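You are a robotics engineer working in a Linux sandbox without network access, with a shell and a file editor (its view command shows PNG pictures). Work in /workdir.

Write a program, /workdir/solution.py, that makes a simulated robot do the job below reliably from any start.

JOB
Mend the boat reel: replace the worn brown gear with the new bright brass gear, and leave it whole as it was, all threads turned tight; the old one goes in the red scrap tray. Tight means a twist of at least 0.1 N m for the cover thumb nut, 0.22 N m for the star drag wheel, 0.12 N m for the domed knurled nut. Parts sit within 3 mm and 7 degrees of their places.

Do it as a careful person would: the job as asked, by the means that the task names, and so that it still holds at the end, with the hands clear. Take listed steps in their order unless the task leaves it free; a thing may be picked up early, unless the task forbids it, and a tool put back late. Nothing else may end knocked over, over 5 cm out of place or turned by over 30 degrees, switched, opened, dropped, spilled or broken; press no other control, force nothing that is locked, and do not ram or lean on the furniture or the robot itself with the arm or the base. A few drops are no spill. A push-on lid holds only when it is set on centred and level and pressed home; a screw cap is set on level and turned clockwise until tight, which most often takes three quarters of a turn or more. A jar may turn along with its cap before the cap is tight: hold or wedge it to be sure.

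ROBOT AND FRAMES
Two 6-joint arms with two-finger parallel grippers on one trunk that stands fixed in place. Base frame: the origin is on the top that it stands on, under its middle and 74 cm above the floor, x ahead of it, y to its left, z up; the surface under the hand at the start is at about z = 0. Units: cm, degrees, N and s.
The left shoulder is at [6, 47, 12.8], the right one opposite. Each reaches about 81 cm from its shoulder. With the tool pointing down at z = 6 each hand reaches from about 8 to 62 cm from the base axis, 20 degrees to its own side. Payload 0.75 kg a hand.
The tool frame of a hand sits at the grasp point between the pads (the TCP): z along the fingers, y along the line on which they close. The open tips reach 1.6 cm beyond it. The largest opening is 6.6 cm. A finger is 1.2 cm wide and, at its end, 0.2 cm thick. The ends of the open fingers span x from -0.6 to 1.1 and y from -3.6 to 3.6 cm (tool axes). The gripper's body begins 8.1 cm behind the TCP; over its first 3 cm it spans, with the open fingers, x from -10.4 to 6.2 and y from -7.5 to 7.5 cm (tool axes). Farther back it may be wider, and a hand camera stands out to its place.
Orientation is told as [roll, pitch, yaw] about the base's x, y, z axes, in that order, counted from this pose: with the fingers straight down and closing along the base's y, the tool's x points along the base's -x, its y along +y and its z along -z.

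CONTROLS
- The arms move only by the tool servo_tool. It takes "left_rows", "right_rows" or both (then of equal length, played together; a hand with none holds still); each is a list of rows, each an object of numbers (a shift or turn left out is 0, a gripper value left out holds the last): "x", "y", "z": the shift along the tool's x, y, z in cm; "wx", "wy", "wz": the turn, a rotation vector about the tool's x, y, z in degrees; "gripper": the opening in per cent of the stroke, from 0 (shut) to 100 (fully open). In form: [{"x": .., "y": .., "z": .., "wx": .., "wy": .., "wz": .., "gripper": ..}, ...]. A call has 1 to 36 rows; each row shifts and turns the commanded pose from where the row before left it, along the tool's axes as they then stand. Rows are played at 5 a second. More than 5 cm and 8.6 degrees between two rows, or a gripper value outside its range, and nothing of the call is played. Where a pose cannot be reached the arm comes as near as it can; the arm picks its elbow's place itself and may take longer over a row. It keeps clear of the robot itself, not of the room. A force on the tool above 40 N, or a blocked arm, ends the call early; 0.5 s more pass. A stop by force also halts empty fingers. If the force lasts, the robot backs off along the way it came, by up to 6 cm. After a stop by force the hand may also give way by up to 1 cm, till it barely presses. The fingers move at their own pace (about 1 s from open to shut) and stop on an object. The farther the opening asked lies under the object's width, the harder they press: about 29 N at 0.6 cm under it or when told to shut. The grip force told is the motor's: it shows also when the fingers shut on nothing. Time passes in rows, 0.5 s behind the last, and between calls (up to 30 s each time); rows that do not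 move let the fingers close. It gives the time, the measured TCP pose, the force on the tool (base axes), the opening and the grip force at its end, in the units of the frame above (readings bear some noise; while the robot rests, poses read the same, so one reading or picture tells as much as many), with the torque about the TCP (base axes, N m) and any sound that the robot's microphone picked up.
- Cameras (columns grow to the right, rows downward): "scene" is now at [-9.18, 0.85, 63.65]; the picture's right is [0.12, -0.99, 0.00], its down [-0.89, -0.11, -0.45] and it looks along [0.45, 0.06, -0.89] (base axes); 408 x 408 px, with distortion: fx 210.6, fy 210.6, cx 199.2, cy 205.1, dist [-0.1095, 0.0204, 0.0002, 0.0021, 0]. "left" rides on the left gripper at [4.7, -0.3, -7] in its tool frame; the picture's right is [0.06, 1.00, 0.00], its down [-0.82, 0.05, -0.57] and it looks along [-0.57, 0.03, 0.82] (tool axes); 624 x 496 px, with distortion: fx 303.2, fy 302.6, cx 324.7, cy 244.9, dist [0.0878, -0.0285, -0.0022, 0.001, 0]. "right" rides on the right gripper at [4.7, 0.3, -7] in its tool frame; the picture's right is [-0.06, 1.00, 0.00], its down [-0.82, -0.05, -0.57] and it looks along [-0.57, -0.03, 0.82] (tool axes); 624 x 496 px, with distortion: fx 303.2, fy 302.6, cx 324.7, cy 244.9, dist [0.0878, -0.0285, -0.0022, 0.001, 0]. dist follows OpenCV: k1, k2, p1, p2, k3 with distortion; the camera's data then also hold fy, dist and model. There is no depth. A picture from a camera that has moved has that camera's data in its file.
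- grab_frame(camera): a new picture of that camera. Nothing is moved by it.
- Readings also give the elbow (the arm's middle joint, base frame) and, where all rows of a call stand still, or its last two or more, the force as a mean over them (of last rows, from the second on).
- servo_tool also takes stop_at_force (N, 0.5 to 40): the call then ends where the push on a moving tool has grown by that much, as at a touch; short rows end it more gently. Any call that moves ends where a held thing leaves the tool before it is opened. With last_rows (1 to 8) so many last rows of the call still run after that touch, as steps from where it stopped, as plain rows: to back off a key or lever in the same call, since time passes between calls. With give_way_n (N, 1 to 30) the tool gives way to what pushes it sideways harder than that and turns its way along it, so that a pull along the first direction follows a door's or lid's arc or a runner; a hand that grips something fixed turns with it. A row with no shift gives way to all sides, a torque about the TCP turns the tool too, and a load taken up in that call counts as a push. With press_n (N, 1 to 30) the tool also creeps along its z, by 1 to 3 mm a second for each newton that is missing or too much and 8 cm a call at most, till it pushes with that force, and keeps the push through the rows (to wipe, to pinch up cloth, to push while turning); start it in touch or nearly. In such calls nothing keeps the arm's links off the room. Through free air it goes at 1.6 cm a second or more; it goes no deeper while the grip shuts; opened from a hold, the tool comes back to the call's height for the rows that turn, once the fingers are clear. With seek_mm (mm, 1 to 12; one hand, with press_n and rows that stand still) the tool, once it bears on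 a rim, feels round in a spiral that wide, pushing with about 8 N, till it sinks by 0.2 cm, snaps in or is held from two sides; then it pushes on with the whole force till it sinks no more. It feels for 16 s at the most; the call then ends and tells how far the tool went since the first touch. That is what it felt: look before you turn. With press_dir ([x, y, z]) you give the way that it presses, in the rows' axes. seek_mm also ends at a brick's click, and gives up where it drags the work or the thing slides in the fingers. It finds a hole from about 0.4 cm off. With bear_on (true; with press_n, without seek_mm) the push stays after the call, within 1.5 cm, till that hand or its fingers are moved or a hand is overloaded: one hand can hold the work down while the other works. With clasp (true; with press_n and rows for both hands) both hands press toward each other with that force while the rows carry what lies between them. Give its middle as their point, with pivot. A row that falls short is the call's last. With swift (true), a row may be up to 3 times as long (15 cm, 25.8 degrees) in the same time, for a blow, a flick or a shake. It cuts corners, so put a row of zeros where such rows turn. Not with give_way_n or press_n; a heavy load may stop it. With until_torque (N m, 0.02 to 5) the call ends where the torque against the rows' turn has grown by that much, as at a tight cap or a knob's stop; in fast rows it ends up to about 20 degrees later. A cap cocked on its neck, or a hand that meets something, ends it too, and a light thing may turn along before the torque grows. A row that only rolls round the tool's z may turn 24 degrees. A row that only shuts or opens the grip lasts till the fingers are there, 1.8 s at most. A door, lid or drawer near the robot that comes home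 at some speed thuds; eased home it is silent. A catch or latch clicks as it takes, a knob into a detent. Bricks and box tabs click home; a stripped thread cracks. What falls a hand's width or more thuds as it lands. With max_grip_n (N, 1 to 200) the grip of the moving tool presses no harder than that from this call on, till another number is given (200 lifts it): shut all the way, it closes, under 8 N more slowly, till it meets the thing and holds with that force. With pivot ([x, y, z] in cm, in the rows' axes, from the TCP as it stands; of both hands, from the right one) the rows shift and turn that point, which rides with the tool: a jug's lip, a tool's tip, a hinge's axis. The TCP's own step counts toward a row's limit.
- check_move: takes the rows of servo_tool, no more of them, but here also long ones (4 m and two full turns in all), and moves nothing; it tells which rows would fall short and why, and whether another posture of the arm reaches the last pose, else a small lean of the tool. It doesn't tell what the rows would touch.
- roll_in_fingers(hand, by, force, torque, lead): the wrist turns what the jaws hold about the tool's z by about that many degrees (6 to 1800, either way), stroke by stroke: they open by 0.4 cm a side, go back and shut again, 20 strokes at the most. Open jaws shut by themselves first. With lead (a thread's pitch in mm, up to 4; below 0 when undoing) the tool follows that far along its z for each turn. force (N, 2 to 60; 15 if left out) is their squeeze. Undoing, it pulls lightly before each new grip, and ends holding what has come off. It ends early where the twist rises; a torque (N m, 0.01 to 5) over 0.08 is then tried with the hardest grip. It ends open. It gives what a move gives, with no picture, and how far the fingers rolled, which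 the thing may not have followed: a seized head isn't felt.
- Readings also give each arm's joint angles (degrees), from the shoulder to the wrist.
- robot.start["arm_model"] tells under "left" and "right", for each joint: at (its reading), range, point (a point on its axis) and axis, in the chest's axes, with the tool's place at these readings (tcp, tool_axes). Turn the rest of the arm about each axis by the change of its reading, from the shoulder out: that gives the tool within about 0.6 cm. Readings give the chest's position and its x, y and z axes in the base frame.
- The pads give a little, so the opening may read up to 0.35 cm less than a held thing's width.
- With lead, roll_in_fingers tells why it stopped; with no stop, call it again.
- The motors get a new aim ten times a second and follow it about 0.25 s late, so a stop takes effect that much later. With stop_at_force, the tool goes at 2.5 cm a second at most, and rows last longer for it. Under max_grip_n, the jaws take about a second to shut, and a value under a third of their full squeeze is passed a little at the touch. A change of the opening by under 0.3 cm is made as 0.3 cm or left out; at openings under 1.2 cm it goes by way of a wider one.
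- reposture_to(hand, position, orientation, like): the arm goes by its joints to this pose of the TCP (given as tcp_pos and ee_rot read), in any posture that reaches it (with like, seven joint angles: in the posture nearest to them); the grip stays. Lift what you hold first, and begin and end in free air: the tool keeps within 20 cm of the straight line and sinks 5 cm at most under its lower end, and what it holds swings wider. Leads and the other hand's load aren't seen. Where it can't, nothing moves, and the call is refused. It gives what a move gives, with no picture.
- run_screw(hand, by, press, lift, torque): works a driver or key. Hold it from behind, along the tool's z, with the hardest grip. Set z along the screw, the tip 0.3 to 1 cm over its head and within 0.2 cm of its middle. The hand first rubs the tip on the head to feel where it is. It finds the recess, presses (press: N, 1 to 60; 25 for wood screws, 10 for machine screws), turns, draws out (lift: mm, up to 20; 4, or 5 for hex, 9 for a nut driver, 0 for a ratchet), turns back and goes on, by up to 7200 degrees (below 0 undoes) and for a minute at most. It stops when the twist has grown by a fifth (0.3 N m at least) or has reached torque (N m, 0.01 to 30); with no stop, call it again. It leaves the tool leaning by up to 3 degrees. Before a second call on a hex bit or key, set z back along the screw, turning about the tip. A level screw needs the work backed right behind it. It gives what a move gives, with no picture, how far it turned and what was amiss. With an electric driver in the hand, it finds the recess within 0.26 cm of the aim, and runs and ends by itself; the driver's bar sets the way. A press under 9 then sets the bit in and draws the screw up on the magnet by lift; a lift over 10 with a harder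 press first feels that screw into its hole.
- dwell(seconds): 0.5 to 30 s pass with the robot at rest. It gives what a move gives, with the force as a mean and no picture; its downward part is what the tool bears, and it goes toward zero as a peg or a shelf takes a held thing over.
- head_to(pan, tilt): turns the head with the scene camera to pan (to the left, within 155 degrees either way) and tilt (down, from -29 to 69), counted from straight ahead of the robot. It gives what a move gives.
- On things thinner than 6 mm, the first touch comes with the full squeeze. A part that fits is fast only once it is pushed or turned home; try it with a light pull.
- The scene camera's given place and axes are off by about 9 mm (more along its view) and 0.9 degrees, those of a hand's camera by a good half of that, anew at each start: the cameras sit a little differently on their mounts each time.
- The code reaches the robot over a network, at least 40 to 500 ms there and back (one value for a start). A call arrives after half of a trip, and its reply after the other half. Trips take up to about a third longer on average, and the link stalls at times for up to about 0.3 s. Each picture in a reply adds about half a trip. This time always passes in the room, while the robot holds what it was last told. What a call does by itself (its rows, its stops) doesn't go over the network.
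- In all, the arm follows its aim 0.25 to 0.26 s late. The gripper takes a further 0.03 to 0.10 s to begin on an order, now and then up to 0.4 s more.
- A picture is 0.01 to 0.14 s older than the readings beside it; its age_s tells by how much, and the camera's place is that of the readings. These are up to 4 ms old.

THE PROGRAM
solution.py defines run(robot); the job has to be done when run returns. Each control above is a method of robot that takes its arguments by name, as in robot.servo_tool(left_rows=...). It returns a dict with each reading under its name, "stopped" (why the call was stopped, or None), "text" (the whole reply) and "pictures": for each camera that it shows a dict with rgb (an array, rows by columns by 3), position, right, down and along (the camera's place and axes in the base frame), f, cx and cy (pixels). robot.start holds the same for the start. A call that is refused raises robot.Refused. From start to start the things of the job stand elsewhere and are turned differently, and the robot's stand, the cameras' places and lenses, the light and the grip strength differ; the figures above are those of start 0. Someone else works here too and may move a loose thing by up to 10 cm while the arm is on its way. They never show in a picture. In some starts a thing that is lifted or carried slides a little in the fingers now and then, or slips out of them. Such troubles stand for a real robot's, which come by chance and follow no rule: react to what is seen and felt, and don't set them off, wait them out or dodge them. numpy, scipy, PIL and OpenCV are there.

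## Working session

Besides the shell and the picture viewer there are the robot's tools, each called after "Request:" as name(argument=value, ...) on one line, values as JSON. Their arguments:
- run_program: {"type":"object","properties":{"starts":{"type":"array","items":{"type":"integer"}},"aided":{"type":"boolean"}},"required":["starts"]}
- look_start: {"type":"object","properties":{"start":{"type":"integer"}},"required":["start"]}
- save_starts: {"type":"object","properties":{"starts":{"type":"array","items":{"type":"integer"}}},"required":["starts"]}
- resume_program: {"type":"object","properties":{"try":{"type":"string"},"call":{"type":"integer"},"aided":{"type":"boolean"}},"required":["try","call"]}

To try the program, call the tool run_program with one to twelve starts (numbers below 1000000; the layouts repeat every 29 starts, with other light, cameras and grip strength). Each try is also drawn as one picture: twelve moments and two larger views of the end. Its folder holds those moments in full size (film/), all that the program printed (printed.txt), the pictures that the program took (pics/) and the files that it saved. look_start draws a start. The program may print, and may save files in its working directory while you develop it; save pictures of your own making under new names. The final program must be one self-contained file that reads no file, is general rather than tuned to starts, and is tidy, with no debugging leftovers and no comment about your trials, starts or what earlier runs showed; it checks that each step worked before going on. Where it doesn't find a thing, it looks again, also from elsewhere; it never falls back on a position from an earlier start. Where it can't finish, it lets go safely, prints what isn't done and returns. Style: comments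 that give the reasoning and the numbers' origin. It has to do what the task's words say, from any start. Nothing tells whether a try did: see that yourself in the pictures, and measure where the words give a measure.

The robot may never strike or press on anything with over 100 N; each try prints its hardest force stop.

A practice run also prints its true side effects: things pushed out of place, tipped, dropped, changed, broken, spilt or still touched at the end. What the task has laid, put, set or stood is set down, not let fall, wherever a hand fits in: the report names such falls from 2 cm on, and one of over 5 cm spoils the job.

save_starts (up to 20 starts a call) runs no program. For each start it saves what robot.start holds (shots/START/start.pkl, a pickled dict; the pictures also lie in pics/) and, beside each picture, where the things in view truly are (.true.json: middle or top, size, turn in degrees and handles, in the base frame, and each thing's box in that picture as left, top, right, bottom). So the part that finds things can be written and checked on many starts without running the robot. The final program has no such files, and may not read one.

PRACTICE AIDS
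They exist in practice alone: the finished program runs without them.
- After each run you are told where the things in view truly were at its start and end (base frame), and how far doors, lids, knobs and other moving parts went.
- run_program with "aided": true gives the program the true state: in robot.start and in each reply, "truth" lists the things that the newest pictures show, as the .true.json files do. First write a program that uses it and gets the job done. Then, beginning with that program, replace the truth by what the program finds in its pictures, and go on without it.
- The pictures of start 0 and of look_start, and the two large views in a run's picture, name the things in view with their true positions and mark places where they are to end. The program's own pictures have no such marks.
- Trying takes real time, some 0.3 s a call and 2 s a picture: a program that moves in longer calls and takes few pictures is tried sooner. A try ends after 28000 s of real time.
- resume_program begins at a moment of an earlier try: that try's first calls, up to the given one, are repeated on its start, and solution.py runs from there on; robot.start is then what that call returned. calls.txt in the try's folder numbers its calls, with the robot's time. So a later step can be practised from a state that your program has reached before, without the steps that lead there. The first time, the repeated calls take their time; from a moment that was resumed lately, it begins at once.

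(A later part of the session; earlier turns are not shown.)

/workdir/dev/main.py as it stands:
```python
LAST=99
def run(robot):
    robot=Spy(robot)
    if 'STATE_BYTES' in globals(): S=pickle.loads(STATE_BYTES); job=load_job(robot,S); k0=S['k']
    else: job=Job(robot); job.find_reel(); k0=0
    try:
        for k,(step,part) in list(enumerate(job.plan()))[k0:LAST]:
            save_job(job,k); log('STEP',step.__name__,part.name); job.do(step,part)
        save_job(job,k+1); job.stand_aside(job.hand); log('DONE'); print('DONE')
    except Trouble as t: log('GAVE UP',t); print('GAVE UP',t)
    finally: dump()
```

```bash
cd /workdir && wc -l src/*.py dev/hooks.py dev/main.py && cat src/g_job.py
```

```text
   80 src/a_geom.py
  256 src/b_arm.py
  337 src/c_vision.py
   97 src/d_models.py
   61 src/e_eye.py
  130 src/f_bench.py
  548 src/g_job.py
   68 dev/hooks.py
   11 dev/main.py
 1588 total

# ----------------------------------------------------------------------------
# The job
# ----------------------------------------------------------------------------

SWEEP = 160.0       # a stroke takes the wrist from this angle to its opposite


def crowding(hand_pose, opening, things):
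    """How much the underside of fingers, camera and body lacks of 2 cm of room round it."""
    fingers = [(x, side * (opening / 2 + y), z) for side in (1, -1) for xs, y, z in
               (((-0.3, 1), 0.2, 1.6), ((-0.6, 1.2), 0.8, 0), ((-1.3, 1.7), 1.7, -2), ((-2.6, 3.1), 4, -4.2)) for x in xs]
    camera = [(x, y, -5) for x in (3, 7.5) for y in (-2.3, 2.3)]
    body = [(x, y, -8.1) for x in np.linspace(-10.4, 6.2, 7) for y in np.linspace(-7.5, 7.5, 7)]
    at = apply(hand_pose, fingers + camera + body)[:, None]
    gaps = np.maximum(spacing(at, things[:, :3]) - things[:, 3], at[..., 2] - things[:, 2]).min(1)
    return (np.maximum(2 - gaps, 0) ** 3).sum() / 4


class Job:
    def __init__(self, robot):
        self.robot = robot
        self.hands = [Hand(robot, "left"), Hand(robot, "right")]
        self.hand = None
        self.parts = reel_parts()
        *self.stack, self.worn, self.new = self.parts
        self.new.is_at("lost", None)
        self.reel = self.overview = self.tray = None
        self.scene_error = pose()
        self.false_leads = []

    # ---- getting one's bearings

    def reel_solids(self, without=None):
        return FRAME + [solid for part in self.parts if part.where == "reel" and part is not without
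                        for solid in placed(part.solids, part.pose)]

    def stand_aside(self, hand):
        """Out of the other arm's way and the scene camera's view, and above the leaflets."""
        goal = hand_down((28, 40 * hand.sign, 32))
        if spacing(hand.pose[:3, 3], goal[:3, 3]) > 3:
            hand.travel(goal)

    def survey(self, pan=0, tilt=65):
        for hand in self.hands:
            self.stand_aside(hand)
        self.robot.head_to(pan=pan, tilt=tilt)
        view = View(self.robot.grab_frame(camera="scene")["pictures"]["scene"])
        view.place = self.scene_error @ view.place
        self.overview = Overview(view)
        return self.overview

    def surveys(self):
        for pan, tilt in ((0, 65), (20, 55), (-20, 55)):
            yield self.survey(pan, tilt)

    def find_reel(self):
        for overview in self.surveys():
            self.reel = overview.reel(self.reel_solids())
            if self.reel is not None:
                break
        else:
            raise Trouble("the reel is not to be seen")
        self.hands.sort(key=lambda hand: spacing(hand.shoulder, self.reel[:3, 3]) - 2.5 * hand.sign)
        self.use(self.hands[0])
        self.scene_error = self.hand.reel @ inv(self.reel)
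        self.reel = self.hand.reel
        overview.view.place = self.scene_error @ overview.view.place
        self.overview = Overview(overview.view)

    def use(self, hand):
        for other in self.hands:
            if other is not hand:
                self.stand_aside(other)
        self.hand = hand
        if hand.reel is None:
            self.calibrate(hand)

    def calibrate(self, hand):
        """The readings are degrees off, so each arm first studies its fingers and the reel."""
        reel = self.reel
        inward = unit((hand.shoulder - reel[:3, 3]) * [1, 1, 0])

        def go(back, height, wrist):
            hand.move(hand.down_at(reel[:3, 3] + back * inward + [0, 0, height], wrist * hand.sign))

        for wrist in (0, -90, 90):
            go(22, 24, wrist)
            quality = hand.calibrate_camera()
            log('cam', hand.side, quality, d6(hand.mount))  #D
            if quality > 0.7:
                break
        for back, height, wrist in ((16, 20.5, 0), (7, 23, 50), (0, 21, -60), (12, 20, -25), (0, 21, -15), (3, 21, 100)):
            go(back, height, wrist)
            view = hand.look()
            m, solids = inv(view.place) @ reel, self.reel_solids()
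            fit = Fit(view, slide(view, m, solids, view.screens, 60)[0], solids, view.screens, m, np.array([2, 2, 2, 4, 4, 4]))
            if fit.quality > 0.55:
                hand.sightings.append((hand.joints, fit.m, fit.firmness))
                reel = hand.calibrate_joints(reel)
            log('calib', view.name, round(fit.quality, 2), d6(inv(m @ pose([0,0,14])) @ fit.m @ pose([0,0,14])), np.degrees(hand.offsets), d6(reel)[[0,1,5]])  #D
            if len(hand.sightings) == 5:
                break
        if len(hand.sightings) < 3:
            raise Trouble(f"the {hand.side} camera does not make out the reel")
        if hand is not self.hands[0]:       # the second arm takes over the first one's frame
            hand.frame, reel = self.reel @ inv(reel), self.reel
        hand.reel = reel

    # ---- close looks

    def look(self):
        """A picture from the hand at work; it also tells how a held part lies in the fingers."""
        hand = self.hand
        view = hand.look()
        for part in self.parts:
            if part.where == "hand":
                if not hand.holds(part):
                    raise Trouble(f"the {part.name} has slipped")
                m, doubt = inv(hand.mount) @ part.pose, np.array([0.25, 0.25, 0.2, 3, 3, 3])
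                fit = Fit(view, m, part.solids, view.screens, m, doubt)
                if fit.quality < 0.65:
                    starts = [slide(view, pose((0, 0, depth)) @ m, part.solids, view.screens, 30)[0] for depth in (0, 0.3, 0.6)]
                    fit = max([fit] + [Fit(view, start, part.solids, view.screens, start, 2 * doubt) for start in starts],
                              key=lambda f: f.quality + 0.08 * (f is fit))
                log('inhand', view.name, part.name, round(fit.quality, 2), d6(inv(m) @ fit.m))  #D
                if fit.quality > 0.3:
                    part.pose = hand.mount @ fit.m
                view.screens += placed(part.solids, fit.m)
        return view

    def see_reel(self):
        """Renew the reel's pose: what is left of the arm's errors changes with its posture."""
        view, solids = self.look(), self.reel_solids()
        m = inv(view.place) @ self.hand.reel
        fit = Fit(view, slide(view, m, solids, view.screens, 8)[0], solids, view.screens, m, np.array([0.2, 0.2, 0.2, 0.5, 0.5, 0.5]))
        log('reel', view.name, round(fit.quality, 2), d6(inv(m @ pose([0,0,14])) @ fit.m @ pose([0,0,14])))  #D
        if fit.quality > 0.55:
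            self.hand.reel = view.place @ fit.m
        return view

    def see_on_pin(self, part, view):
        """Is the part on its pin? If so, its pose there is renewed."""
        reel = inv(view.place) @ self.hand.reel
        screens = view.screens + placed(self.reel_solids(part), reel)
        turns = np.arange(-part.period / 2, part.period / 2, 6) if 0 < part.period < 360 else [0]
        guesses = [reel @ part.seat @ upright((0, 0, z), yaw) for z in (0, 0.4, 0.8, 1.4) for yaw in turns]
        guesses.sort(key=lambda m: -slide(view, m, part.solids, screens, 2)[1])
        fits = [Fit(view, m, part.solids, screens, m, np.array([0.04, 0.04, 0.4, 3, 3, 10])) for m in guesses[:4]]
        fit = max(fits, key=lambda f: f.quality)
        log('onpin', view.name, part.name, round(fit.quality, 2), d6(inv(reel @ part.seat) @ fit.m), truth(self, part))  #D
        if fit.quality > 0.5:
            part.is_at("reel", inv(reel) @ fit.m)
        return fit.quality > 0.5

    def see_on_bench(self, part, radius):
        """Is the part within that many cm of where it is thought to be? If so, its pose is renewed."""
        view = self.look()
        view.screens += placed(self.reel_solids(), inv(view.place) @ self.hand.reel)
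        fit = locate(view, part, radius)
        log('onbench', view.name, part.name, round(fit.quality, 2), d6(view.place @ fit.m), truth(self, part))  #D
        unmoved = spacing((view.place @ fit.m)[:3, 3], part.pose[:3, 3]) < 0.6      # then a faint outline will do
        if fit.quality < (0.33 if unmoved else 0.5) or fit.outline.tint(fit.m) < 0.6:
            return False
        part.pose = view.place @ fit.m
        return True

    def search(self, part):
        """Look for a lost part: on its pin, round where it was last, then all over the bench."""
        allowed = ~self.overview.foreign | (spacing(CELLS, self.reel[:3, 3]) < 15)
        known = [(apply(p.pose, p.middle), min(p.radius, 3)) for p in self.parts if p.where == "bench"]
        for place, radius in known + [(place, 1.5) for p, place in self.false_leads if p is part]:
            allowed &= spacing(CELLS, place) > radius + 0.5
        attitudes = [upright(yaw=yaw) for yaw in np.arange(0, part.period or 1, 15)]

        def views():
            if part.pose is not None:
                last = part.pose[:3, 3]
                for wrist in (0, 120, -120):
                    self.hand.grip(STROKE)
                    self.hand.travel(self.hand.down_at([*last[:2], TRAVEL], wrist))
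                    view = self.look()
                    if spacing(last, self.reel[:3, 3]) < 8 and self.see_on_pin(part, view):
                        return
                    yield view, spacing(CELLS, last) < 16
            for overview in self.surveys():
                yield overview.view, True

        for view, region in views():
            view.screens += placed(self.reel_solids(), inv(view.place) @ self.reel)
            found = sightings_of(part, view, attitudes, allowed & region)
            log('search', part.name, getattr(view, 'name', 'scene'), [(round(float(s), 2), m[:3, 3]) for s, m in found[:1]], truth(self, part))  #D
            if found and found[0][0] > 0.55:
                part.is_at("bench", found[0][1])
                return
        if part.where == "lost":
            self.false_leads = []
            raise Trouble(f"the {part.name} is nowhere to be seen")

    # ---- choosing places and grips

    def free_spot(self, part, hands):
        """Bare bench that these hands reach, with room for the part, the fingers and the hand."""
        room = cv2.distanceTransform(self.overview.bare.astype(np.uint8), cv2.DIST_L2, 5) * CELL
        for other in self.parts:
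            if other.where == "bench":
                for point in apply(other.pose, other.points[::6]):
                    room = np.minimum(room, spacing(CELLS, point) - 0.7)
        # The hand's body sweeps 10.4 cm round its axis, 9.7 cm above the fingertips; the leaflet
        # stands behind the reel.
        shaft = self.reel[:3, 3]
        tall = np.vstack([apply(self.reel, solid.corners[::4]) for solid in self.reel_solids()])
        margins = [room - max(part.radius, 2.6), spacing(CELLS, 0) - 13, shaft[0] + 7 - CELLS[..., 0], np.full(room.shape, 1.3)]
        margins += [spacing(CELLS, point) - 10.4 for point in tall[tall[:, 2] > 9.7]]
        for hand in hands:
            margins += [spacing(CELLS, hand.shoulder) - 17, 56.5 - spacing(CELLS, hand.shoulder)]
        merit = np.min(margins, 0) - 0.01 * spacing(CELLS, shaft) - 0.05 * room
        log('spot', part.name, CELLS.reshape(-1, 3)[merit.argmax()], np.min(margins, 0).ravel()[merit.argmax()])  #D
        return CELLS.reshape(-1, 3)[merit.argmax()]

    def obstacles(self, part, place):
        """What stands round a part at that place on the bench, as upright cylinders: x, y, top, radius."""
        rows = [(0, 0, 70, 3), (0, 0, 1, 5.3)] + [(*hand.shoulder[:2], 25, 9) for hand in self.hands]
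        points = [apply(self.reel, solid.corners[::3]) for solid in self.reel_solids()]
        points += [apply(p.pose, p.points[::5]) for p in self.parts if p.where == "bench" and p is not part]
        away = spacing(CELLS, place)
        points.append(CELLS[~self.overview.bare & (away > part.radius + 1) & (away < 6)] + [0, 0, 0.8])
        points = np.vstack(points)
        return np.vstack([rows, np.c_[points, np.full(len(points), 0.4)]])

    def best_grip(self, part):
        hand, things = self.hand, self.obstacles(part, apply(part.pose, part.middle))
        lying = upright(part.pose[:3, 3], yaw_of(part.pose)) if lean_of(part.pose) < 7 else part.pose

        def cost(grip):
            wrists = np.array([hand.wrist_at(lying @ grip), part.keyed * hand.wrist_at(hand.reel @ part.seat @ grip)]) / SWEEP
            return crowding(lying @ grip, part.opening, things) + (wrists ** 2).sum() + 100 * (np.abs(wrists).max() > 1)
        return lying @ min(part.grips, key=cost)

    def grip_on_reel(self, part, wrist=0.0):
        """The grip on a part that sits on its pin, with the wrist as near to that angle as it can be."""
        hand = self.hand
        level = hand.reel @ upright([*part.seat[:2, 3], part.pose[2, 3]], yaw_of(part.pose))
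        if not part.period:
            return hand.down_at((level @ part.grips[0])[:3, 3], wrist)
        return min((level @ grip for grip in part.grips),
                   key=lambda goal: abs(hand.wrist_at(goal) - wrist) + 360 * (abs(hand.wrist_at(goal)) > SWEEP + 4))

    def hands_for(self, place, height):
        return [hand for hand in self.hands if hand.reaches(hand.down_at([*place[:2], height], 0))]

    # ---- at the bench

    def pick_up(self, part):
        hand = self.hand
        hand.grip(STROKE)
        hand.travel(backed(self.best_grip(part), 7))
        for radius in (3, 1.5, 1.5):
            before = part.pose
            if not self.see_on_bench(part, radius):
                self.false_leads.append((part, apply(before, part.middle)))
                part.is_at("lost", before)
                raise Trouble(f"the {part.name} is not where it was")
            goal = self.best_grip(part)
            if radius < 3 and spacing(before[:3, 3], part.pose[:3, 3]) < 0.4:
                break
            hand.move(backed(goal, 3.6))
        hand.grip(part.opening)
        hand.move(backed(goal, 3), backed(goal, 1.8))
        hand.reach_down(part, goal, 0.12, 0.2)
        hand.close_on(part)
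        held = inv(hand.pose) @ part.pose
        part.is_at("hand", pose((0, -held[1, 3], 0)) @ held)
        self.false_leads = []
        log('picked', part.name, hand.width, d6(inv(goal) @ hand.pose))  #D
        hand.move(backed(hand.pose, 1.5), step=0.5)

    def fetch(self, part, hands):
        """Get the part into one of these hands; the other one brings it nearer if need be."""
        if part.where == "bench":
            able = self.hands_for(part.pose[:3, 3], 7) or [min(self.hands, key=lambda h: spacing(h.shoulder, part.pose[:3, 3]))]
            self.use(next((hand for hand in able if hand in hands), able[0]))
            self.pick_up(part)
        if self.hand not in hands:
            self.lay_aside(part, self.hands)
            self.use(hands[0])
            self.pick_up(part)

    def lay_down(self, part, spot, ground):
        """Set the held part down, if a last look shows nothing but that ground at the spot."""
        hand, things = self.hand, self.obstacles(part, spot)
        wrist = min(range(-120, 121, 15), key=lambda wrist: (wrist / SWEEP) ** 2
                    + crowding(hand.down_at(spot + [0, 0, 1.8], wrist), part.opening, things))
        lying = resting(part, spot, upright(yaw=hand.natural_yaw(spot) + wrist - yaw_of(inv(part.pose))))
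        lying[2, 3] = spot[2]
        hand.travel(raised(lying @ inv(part.pose), 9), roll=12)
        if self.look().share(ground, CELLS[spacing(CELLS, spot) < min(part.radius + 1.5, 4)] + [0, 0, spot[2]]) < 0.85:
            return False
        goal = lying @ inv(part.pose)
        hand.move(raised(goal, 4), raised(goal, 1.8), step=1.5)
        if hand.holds(part) and hand.creep(raised(goal, 0.5), 0.45):
            hand.creep(raised(goal, -0.05), 0.2, play=1, force=10)
        if not hand.holds(part):
            raise Trouble(f"the {part.name} has slipped")
        released = hand.pose @ part.pose
        if released[2, 3] > spot[2] + 0.9:
            return False
        hand.relax()
        part.is_at("bench", upright([*released[:2, 3], spot[2]], yaw_of(released)))
        hand.grip(part.opening)
        hand.move(raised(hand.pose, 1.5), raised(hand.pose, 4), step=1)
        log('laid', part.name, d6(released))  #D
        self.see_on_bench(part, 1.5)
        return True

    def lay_aside(self, part, hands):
        if not self.lay_down(part, self.free_spot(part, hands), "bench"):
            self.survey()
            raise Trouble(f"something lies where the {part.name} was to go")

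    # ---- at the reel

    def reach_round(self, part, wrist=0.0):
        """Take hold of a part on the reel, after a look at it. If the picture does not show it
        (a white part in glare), the fingers have the last word."""
        hand = self.hand
        hand.grip(STROKE if part.period else part.opening)
        hand.travel(raised(self.grip_on_reel(part, wrist), 3.5))
        seen = self.see_on_pin(part, self.see_reel())
        goal = self.grip_on_reel(part, hand.wrist_at(hand.pose))
        hand.grip(part.opening)
        hand.move(raised(goal, 2))
        hand.reach_down(part, goal)
        try:
            hand.close_on(part)
        except Trouble:
            if not seen:
                part.is_at("lost", hand.reel @ part.seat)
            raise

    def regrip(self, part, wrist, squeeze=True):
        """Let go, swing the wrist back and take hold again. Without a squeeze the fingers just
        stand between the star's arms, centred, so that the wrist alone can turn it."""
        hand = self.hand
        goal = self.grip_on_reel(part, wrist)
        hand.grip(4.8 if part.period else part.opening)
        if part.period:
            hand.creep(hand_down([*hand.pose[:2, 3], goal[2, 3] + 1.4], yaw_of(hand.pose)), 0.5, play=0.3, force=25)
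            if not squeeze:
                goal[:3, 3] = apply(hand.reel, (0, 0, part.pose[2, 3] + 1.4))
            hand.move(raised(goal, 1.6))
            hand.settle(raised(goal, 1.5), 0.1, 0.3)
            hand.reach_down(part, goal, 0.1, 0.2)
        else:
            hand.spin(wrist - hand.wrist_at(hand.pose))
            hand.settle(goal, 0.08, 0.15)
        if squeeze or not part.period:
            hand.close_on(part)
        hand.relax()

    def turn(self, part, degrees, step, **options):
        """Turn the part on its thread; tells whether the twist ended it."""
        hand = self.hand
        before = hand.wrist
        stopped = hand.spin(degrees, step, **options)
        turned = hand.wrist - before
        part.undone += turned
        part.pose = part.pose @ upright(yaw=turned)
        part.pose[2, 3] = part.seat[2, 3] + np.clip(PITCH * part.undone / 360, 0, part.thread)
        log('turn', part.name, round(turned), round(part.undone), options, 'Tz', hand.read('wrist_torque')[2], 'w', hand.width, (inv(hand.reel @ part.seat) @ hand.pose)[:3, 3], peek(self, part))  #D
        return bool(stopped and "torque" in stopped)

    def stroke(self, part, sense, **options):
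        """One full swing of the wrist. The star's ends sooner, so that the next one, four of its
        arms farther back, is within the wrist's range."""
        self.regrip(part, -sense * SWEEP, squeeze=False)
        end, step = (140, 15) if part.period else (SWEEP, 23)
        return self.turn(part, sense * end - self.hand.wrist, step, **options)

    def unscrew(self, part):
        """Near the thread's end every stroke is followed by a pull, for a loose nut must not be let go."""
        hand = self.hand
        self.turn(part, 30, 6)
        for _ in range(14):
            if part.undone > part.turns - 100:
                if not hand.holds(part):        # the jaws may nudge the star back into its thread
                    hand.settle(self.grip_on_reel(part, hand.wrist))
                    hand.close_on(part)
                    self.turn(part, 24, 8)
                if self.lift(part, part.pose[2, 3] + 0.7):
                    return
            self.stroke(part, 1)
        raise Trouble(f"the {part.name} does not come off its thread")

    def lift(self, part, height, force=16.0):
        """Draw the gripped part up its pin; False if it stays behind."""
        hand = self.hand
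        on_reel = part.pose if part.where == "reel" else inv(hand.reel) @ hand.pose @ part.pose
        held = inv(hand.pose) @ hand.reel @ on_reel
        goal = hand_down(hand.pose[:3, 3] + [0, 0, height - on_reel[2, 3]], yaw_of(hand.pose))
        lifted = hand.creep(goal, 0.5, 0.1, force) and hand.holds(part)
        log('lift', part.name, lifted, hand.width, hand.read('wrist_force'))  #D
        if lifted:
            part.is_at("hand", held)
            part.undone = part.turns
        return lifted

    def take_off(self, part):
        self.reach_round(part, -SWEEP / 2 if part.thread else 0)
        if part.thread:
            self.unscrew(part)
        if not self.lift(part, (STUD_TOP if part.seat[0, 3] else SHAFT_TOP) + 0.5, force=25):
            raise Trouble(f"the {part.name} does not come off")

    def put_on(self, part):
        """Lower the held part onto its pin, as far as its seat or the start of its thread."""
        hand = self.hand
        wrist = SWEEP - 20 if part.thread and not part.period else 0
        yaw = min([0] if part.keyed else np.arange(0, 360, part.period or 5),
                  key=lambda yaw: abs(hand.wrist_at(hand.reel @ part.seat @ upright(yaw=yaw) @ inv(part.pose)) - wrist))
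        rest = part.seat[2, 3] + part.thread

        def over(height, shift=(0, 0)):
            return hand.reel @ upright([*(part.seat[:2, 3] + shift), height], yaw) @ inv(part.pose)

        def reached():
            return inv(hand.reel) @ hand.pose @ part.pose

        hand.travel(over(SHAFT_TOP + 1.2), roll=12)
        self.see_reel()
        for shift in ((0, 0), (0, 0), (0.12, 0), (-0.12, 0), (0, 0.12), (0, -0.12)):
            if abs(reached()[2, 3] - part.pin_top - 1) > 0.6:
                hand.creep(over(part.pin_top + 0.8), 0.6)
                self.see_reel()
            hand.creep(over(part.pin_top + 0.35, shift))
            hand.settle(over(part.pin_top + 0.25, shift), 0.05, 0.2)
            log('over', part.name, reached()[:3, 3] - part.seat[:3, 3])  #D
            entered = part.pin_top - 0.6
            if hand.creep(over(max(entered, rest - 0.1), shift), 0.2) and entered > rest:
                hand.creep(over(rest - 0.05), 0.35, play=0.08)
            log('lowered', part.name, d6(inv(part.seat) @ reached()), hand.read('wrist_force'), peek(self, part))  #D
            if not hand.holds(part):
                raise Trouble(f"the {part.name} has slipped")
            if reached()[2, 3] < rest + (0.2 if part.thread and not part.period else 0.5):
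                hand.relax()
                part.is_at("reel", upright([*part.seat[:2, 3], rest], yaw_of(reached())))
                return
        raise Trouble(f"the {part.name} does not go onto its pin")

    def start_thread(self, part):
        """A nut sits on the very tip of its pin, so it is turned, under a light push, before it
        is let go. A pull tells whether the thread has caught."""
        hand = self.hand
        hand.nudge(raised(hand.pose, -0.2))
        self.turn(part, -2 * SWEEP + 20, 15, until_torque=0.08)
        if self.lift(part, part.pose[2, 3] + 0.7):
            raise Trouble(f"the thread of the {part.name} has not caught")

    def screw_on(self, part):
        """Run it down in long strokes until it meets its seat, then tighten it slowly.

        The twist is reckoned from the motors and may be 0.05 N m off, so 1.8 times what is asked
        is aimed at; it has to be felt twice, from a slack start. A weak grip slips before that,
        and has then given all it can: it must still be felt to give a quarter over."""
        hand = self.hand
        for _ in range(12):
            if self.stroke(part, -1, until_torque=0.08) and part.undone < 90:
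                break
        self.regrip(part, 60)
        felt = 0
        for share in (1.8, 1.8, 1.5, 1.5, 1.25, 1.25):
            felt += self.turn(part, -36, 2, until_torque=share * part.tight)
            if felt == 2:
                part.undone = 0.0
                return
            hand.grip(hand.width + 0.7)
            hand.close_on(part)
        raise Trouble(f"the {part.name} does not come tight")

    def withdraw(self, part):
        hand = self.hand
        hand.grip(part.opening)
        hand.move(raised(hand.pose, 1.5), raised(self.grip_on_reel(part, hand.wrist), 3.5), step=0.7)

    # ---- the steps; each goes on from wherever its part now is

    def remove(self, part):
        if part.where == "reel":
            self.use(self.hands[0])
            self.take_off(part)
        self.fetch(part, self.hands[:1])
        self.lay_aside(part, self.hands[:1])

    def scrap(self, part):
        if self.tray is None:
            self.tray = next((tray for tray in map(Overview.tray, self.surveys()) if tray is not None), None)
            log('tray', self.tray)  #D
        if self.tray is None:
            raise Trouble("the scrap tray is not to be seen")
        hands = self.hands_for(self.tray, 7)
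        if part.where == "reel":
            self.use(next((hand for hand in self.hands_for(self.reel[:3, 3], TRAVEL) if hand in hands), self.hands[0]))
            self.take_off(part)
        self.fetch(part, hands)
        if not self.lay_down(part, self.tray, "red"):
            self.tray = None
            raise Trouble("the scrap tray is not where it was")

    def mount(self, part):
        if part.where == "reel" and part.thread:
            self.reach_round(part)
        else:
            if part.where == "reel":
                self.take_off(part)
            self.fetch(part, self.hands_for(self.reel[:3, 3], TRAVEL) if part is self.new else self.hands[:1])
            self.put_on(part)
            if part.thread and not part.period:
                self.start_thread(part)
        if part.thread:
            self.screw_on(part)
        self.withdraw(part)
        if self.see_on_pin(part, self.see_reel()) and (part.pose[2, 3] > part.seat[2, 3] + 0.45 or lean_of(part.pose) > 6):
            raise Trouble(f"the {part.name} is not down on its seat")

    def recover(self, part):
        """After a mishap: see whether the part is still held, and get the hand clear."""
        hand = self.hand
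        if part.where == "hand" and not hand.holds(part):
            part.is_at("lost", hand.pose @ part.pose)
        if part.where != "hand" and hand.width > 0.5:
            hand.grip(max(hand.width, part.opening))
        hand.move(raised(hand.pose, 1.5), *hand.way_up(hand.pose), step=1)

    def do(self, step, part, tries=8):
        for left in range(tries)[::-1]:
            try:
                if part.where == "lost":
                    self.search(part)
                return step(part)
            except (Trouble, self.robot.Refused) as trouble:
                log('TROUBLE', trouble)  #D
                self.recover(part)
                if not left:
                    raise

    def plan(self):
        return ([(self.remove, part) for part in self.stack] + [(self.scrap, self.worn), (self.mount, self.new)]
                + [(self.mount, part) for part in self.stack[::-1]])
```

```bash
cd /workdir && cat src/b_arm.py
```

```text
# ----------------------------------------------------------------------------
# One arm: kinematics, moves and the fight against joint friction
# ----------------------------------------------------------------------------

STROKE = 6.6                    # largest opening
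JOINTS = [0, 1, 3, 4, 5, 6]     # the third of the seven readings is a dummy
WRIST = np.eye(6)[5]
WRIST_RANGE = 170.0             # of 175 degrees either way
# A joint starts to move only when its command leads it by half of this (measured with
# small steps to and fro; the lower figures, so that a correction never overshoots).
DEAD_BAND = np.radians([0.3, 1.7, 0.4, 0.25, 0.1, 0.1])
HAND = 20.0                     # from the wrist to the TCP
REACH = 59.0                    # from the shoulder to the wrist; stretched out it is 60.6
TRAVEL = 20.0                   # at this height of the TCP every held part clears the reel


class Trouble(Exception):
    """A step did not work."""


class Arm:
    """All poses are those of the arm's model with its joint offsets corrected."""

    def __init__(self, robot, side):
        self.robot, self.side = robot, side
        self.sign = 1 if side == "left" else -1
        self.reply = robot.start
        model = robot.start["arm_model"][side]
        self.senses = np.array([1, 1, 1, 1, 1, self.sign])     # the right wrist reads the other way round
        self.zero = np.radians(model["at"])[JOINTS] * self.senses
        self.points = np.array(model["point"])[JOINTS]
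        self.axes = unit(np.array(model["axis"])[JOINTS]) * self.senses[:, None]
        self.tool = pose(model["tcp"], nearest_rotation(np.array(model["tool_axes"]).T))
        self.chest = pose(robot.start["chest position"])
        self.offsets, self.frame = np.zeros(6), pose()
        self.take(robot.start)
        self.aim = self.joints.copy()
        self.pushed = np.zeros(6)

    def read(self, name):
        return np.array(self.reply[f"{self.side}_{name}"])

    @property
    def pose(self):
        return self.forward(self.joints + self.offsets)

    @property
    def shoulder(self):
        return apply(self.frame @ self.chest, self.points[1])

    @property
    def wrist(self):
        return np.degrees(self.joints[5])

    @property
    def width(self):
        return float(self.read("gripper_width"))

    @property
    def thrust(self):
        """The force against the fingers' tips; friction alone makes up to 9 N of it either way."""
        return -float(self.read("wrist_force") @ self.pose[:3, 2])

    def take(self, reply):
        """Keep a reply. The pose is told more finely than the joints, so solve for these."""
        self.reply = reply
        turn = Rotation.from_euler("xyz", self.read("ee_rot"), degrees=True).as_matrix()
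        told = pose(self.read("tcp_pos"), turn @ FINGERS_DOWN)
        self.joints = self.solve(self.frame @ told, np.radians(self.read("joint angles"))[JOINTS] * self.senses)

    def forward(self, joints, jacobian=False):
        m, axes, points = self.frame @ self.chest, [], []
        for axis, point, angle in zip(self.axes, self.points, joints - self.zero):
            axes.append(m[:3, :3] @ axis)
            points.append(apply(m, point))
            turn = rot(axis * angle)
            m = m @ pose(point - turn @ point, turn)
        m = m @ self.tool
        if jacobian:
            return m, np.hstack([np.cross(axes, m[:3, 3] - np.array(points)), axes]).T
        return m

    def solve(self, goal, joints):
        """Damped inverse kinematics; a radian counts as the hand's length."""
        joints = joints.copy()
        for _ in range(40):
            m, jac = self.forward(joints, True)
            jac[3:] *= HAND
            miss = np.r_[goal[:3, 3] - m[:3, 3], HAND * rotvec(goal @ inv(m))]
            if np.abs(miss).max() < 1e-3:
                break
            step = np.linalg.solve(jac.T @ jac + 0.05 * np.eye(6), jac.T @ miss)
            joints += step * min(1, 0.4 / np.abs(step).max())
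        return joints

    def joints_for(self, goal):
        """Start from the first posture, swung toward the goal, so that the elbow stays up."""
        seed, here = self.zero.copy(), self.forward(self.zero)
        seed[0] += self.axes[0, 2] * np.radians(self.natural_yaw(goal[:3, 3]) - self.natural_yaw(here[:3, 3]))
        seed[5] += np.radians(wrap(yaw_of(goal) - yaw_of(self.forward(seed))))
        return self.solve(goal, seed) - self.offsets

    def natural_yaw(self, place):
        """The hand's yaw there when the wrist is in the middle of its range."""
        away = np.asarray(place)[:2] - self.shoulder[:2]
        return np.degrees(np.arctan2(away[1], away[0]))

    def wrist_at(self, goal):
        return wrap(yaw_of(goal) - self.natural_yaw(goal[:3, 3]))

    def down_at(self, place, wrist):
        return hand_down(place, self.natural_yaw(place) + wrist)

    def within_reach(self, goal):
        """The pose drawn in level toward the shoulder, as far as that is needed."""
        away = apply(goal, (0, 0, -HAND)) - self.shoulder
        excess = np.linalg.norm(away[:2]) - np.sqrt(REACH ** 2 - away[2] ** 2)
        return pose(-max(excess, 0) * unit(away * [1, 1, 0])) @ goal

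    def reaches(self, goal):
        return np.allclose(self.within_reach(goal), goal)

    def play(self, path, opening=None, **options):
        """Play a list of commanded joint positions; tells why it was stopped, if it was."""
        for first in range(0, len(path), 36):
            rows, aim, pushed = [], self.aim, self.pushed
            for joints in path[first:first + 36]:
                step = to_six(inv(self.forward(aim)) @ self.forward(joints))
                step[3:] = np.degrees(step[3:])
                rows.append(dict(zip(("x", "y", "z", "wx", "wy", "wz"), map(float, step))))
                aim, pushed = joints, np.clip(pushed + joints - aim, -DEAD_BAND / 2, DEAD_BAND / 2)
            if opening is not None:
                rows[0]["gripper"] = float(np.clip(100 * opening / STROKE, 0, 100))
            self.take(self.robot.servo_tool(**{f"{self.side}_rows": rows}, **options))
            self.aim, self.pushed = aim, pushed
            stopped = self.reply["stopped"] or ("out of reach" if "out of reach" in self.reply["text"] else None)
            if stopped:
                self.forget_aim()
                return stopped
        return None

    def forget_aim(self):
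        self.aim, self.pushed = self.joints.copy(), np.zeros(6)

    def path_to(self, *goals, step=2.5, turn=5.0, roll=23.0):
        """Commands that take the joints along straight lines through the goals.

        A joint that has to turn back gets the slack of its dead band added."""
        path, joints, aim, pushed = [], self.joints, self.aim, self.pushed
        for goal in goals:
            # The wrist goes the way round that its range allows, and big rolls come first.
            spin = wrap(self.joints_for(goal)[5], 2 * np.pi) - joints[5]
            stops = []
            if abs(spin) > np.radians(30):
                count = int(abs(spin) / np.radians(roll)) + 1
                stops = [joints + WRIST * spin * k / count for k in range(1, count + 1)]
            at = stops[-1] if stops else joints
            start = self.forward(at + self.offsets)
            shift, swing = goal[:3, 3] - start[:3, 3], rotvec(inv(start) @ goal)
            count = int(max(np.linalg.norm(shift) / step, np.degrees(np.linalg.norm(swing)) / turn)) + 1
            for share in np.arange(1, count + 1) / count:
                between = pose(start[:3, 3] + share * shift, start[:3, :3] @ rot(share * swing))
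                at = self.solve(between, at + self.offsets) - self.offsets
                stops.append(at)
            for stop in stops:
                lead = np.clip(pushed + 4 * (stop - joints), -DEAD_BAND / 2, DEAD_BAND / 2)
                joints, aim, pushed = stop, aim + stop - joints + lead - pushed, lead
                path.append(aim)
        return path

    def move(self, *goals, **pace):
        return self.play(self.path_to(*map(self.within_reach, goals), **pace))

    def way_up(self, start):
        """Poses from there up to the travel height; the hand comes level on the way."""
        heights = np.r_[np.arange(start[2, 3] + 5, TRAVEL - 1, 5), max(TRAVEL, start[2, 3])]
        return [self.within_reach(hand_down([*start[:2, 3], z], yaw_of(start))) for z in heights]

    def travel(self, goal, roll=23.0):
        """Up, across and down. The wrist rolls at the end that is farther from the head's post."""
        up, down = self.way_up(self.pose), self.way_up(goal)[::-1]
        if np.linalg.norm(up[-1][:2, 3]) < np.linalg.norm(down[0][:2, 3]):
            up.append(self.down_at(down[0][:3, 3], np.clip(self.wrist, -160, 160)))
        stopped = self.move(*up, *down, goal, roll=roll)
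        if stopped:
            raise Trouble(f"the {self.side} arm was stopped on its way ({stopped})")

    def nudge(self, goal):
        """A small step with the shoulder, whose friction is by far the worst, left at rest.

        The hand may lean a degree for it. Each step scatters by half a millimetre, so only
        a part of the sideways error is corrected."""
        m, jac = self.forward(self.joints + self.offsets, True)
        miss = np.r_[goal[:3, 3] - m[:3, 3], rotvec(goal @ inv(m))]
        if np.linalg.norm(miss[3:5]) > np.radians(1.3) or abs(miss[5]) > 0.1 or np.linalg.norm(miss[:3]) > 1:
            return self.move(goal)
        weight = np.array([1, 1, 1, 2, 2, HAND])
        jac[:, 1] = 0
        step = np.linalg.lstsq(jac * weight[:, None], miss * weight * [0.6, 0.6, 1, 0.6, 0.6, 0.6], rcond=None)[0]
        lead = np.clip(self.pushed + 4 * step, -DEAD_BAND / 2, DEAD_BAND / 2) * [1, 0, 1, 1, 1, 1]
        stopped = self.play([self.aim + step + lead - self.pushed])
        if not stopped:
            self.pushed = lead
        return stopped

    def settle(self, goal, sideways=0.07, upward=0.12):
        """Work the hand onto the goal, but not against something that bears it."""
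        for _ in range(8):
            if abs(self.thrust) > 14:
                goal = raised(goal, self.pose[2, 3] - goal[2, 3] + 0.1 * np.sign(self.thrust))
            miss = goal[:3, 3] - self.pose[:3, 3]
            if np.linalg.norm(miss[:2]) < sideways and abs(miss[2]) < upward or self.nudge(goal):
                break

    def creep(self, goal, step=0.3, play=0.0, force=13.0):
        """Go along the tool's axis to the goal in small steps; False if that force holds it back.

        Friction alone may hold the hand back by a centimetre, so a lag says little. Sideways
        errors within `play` are left, so as not to fight a pin that guides the part."""
        def place():
            return apply(inv(goal), self.pose[:3, 3])
        way, lag, free = -np.sign(place()[2]), 0.0, self.aim
        for _ in range(80):
            before = place()
            if -way * before[2] < 0.06:
                return True
            asked = np.clip(abs(before[2]), 0.12, 0.2 if lag > 0.25 else step)
            kept = before[:2] * min(1, play / (np.linalg.norm(before[:2]) + 1e-9))
            if self.nudge(goal @ pose([*kept, before[2] + way * asked])):
                return False
            gone = way * (place()[2] - before[2])
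            lag = 0.0 if gone > 0.5 * asked else lag + asked - gone
            if way * self.thrust > (force if lag else force + 8) or lag > 2:
                break
            if way * self.thrust < 10 and not lag:
                free = self.aim
        log('blocked', round(way * self.thrust), round(lag, 2), round(place()[2], 2))  #D
        self.play([free])
        return False

    def spin(self, degrees, step=23.0, **options):
        """Turn the wrist joint alone (positive undoes); friction locks all the others."""
        now = np.degrees(self.aim[5])
        degrees = np.clip(now + degrees, -WRIST_RANGE, WRIST_RANGE) - now
        count = int(abs(degrees) / step) + 1
        return self.play([self.aim + WRIST * np.radians(degrees) * k / count for k in range(1, count + 1)], **options)

    def relax(self):
        """Centre the commands in the dead bands, so that nothing drives the arm on."""
        if np.abs(self.pushed[:5]).max() > 1e-6:
            self.play([self.aim - self.pushed])

    def grip(self, opening, **options):
        return self.play([self.aim], opening, **options)
```

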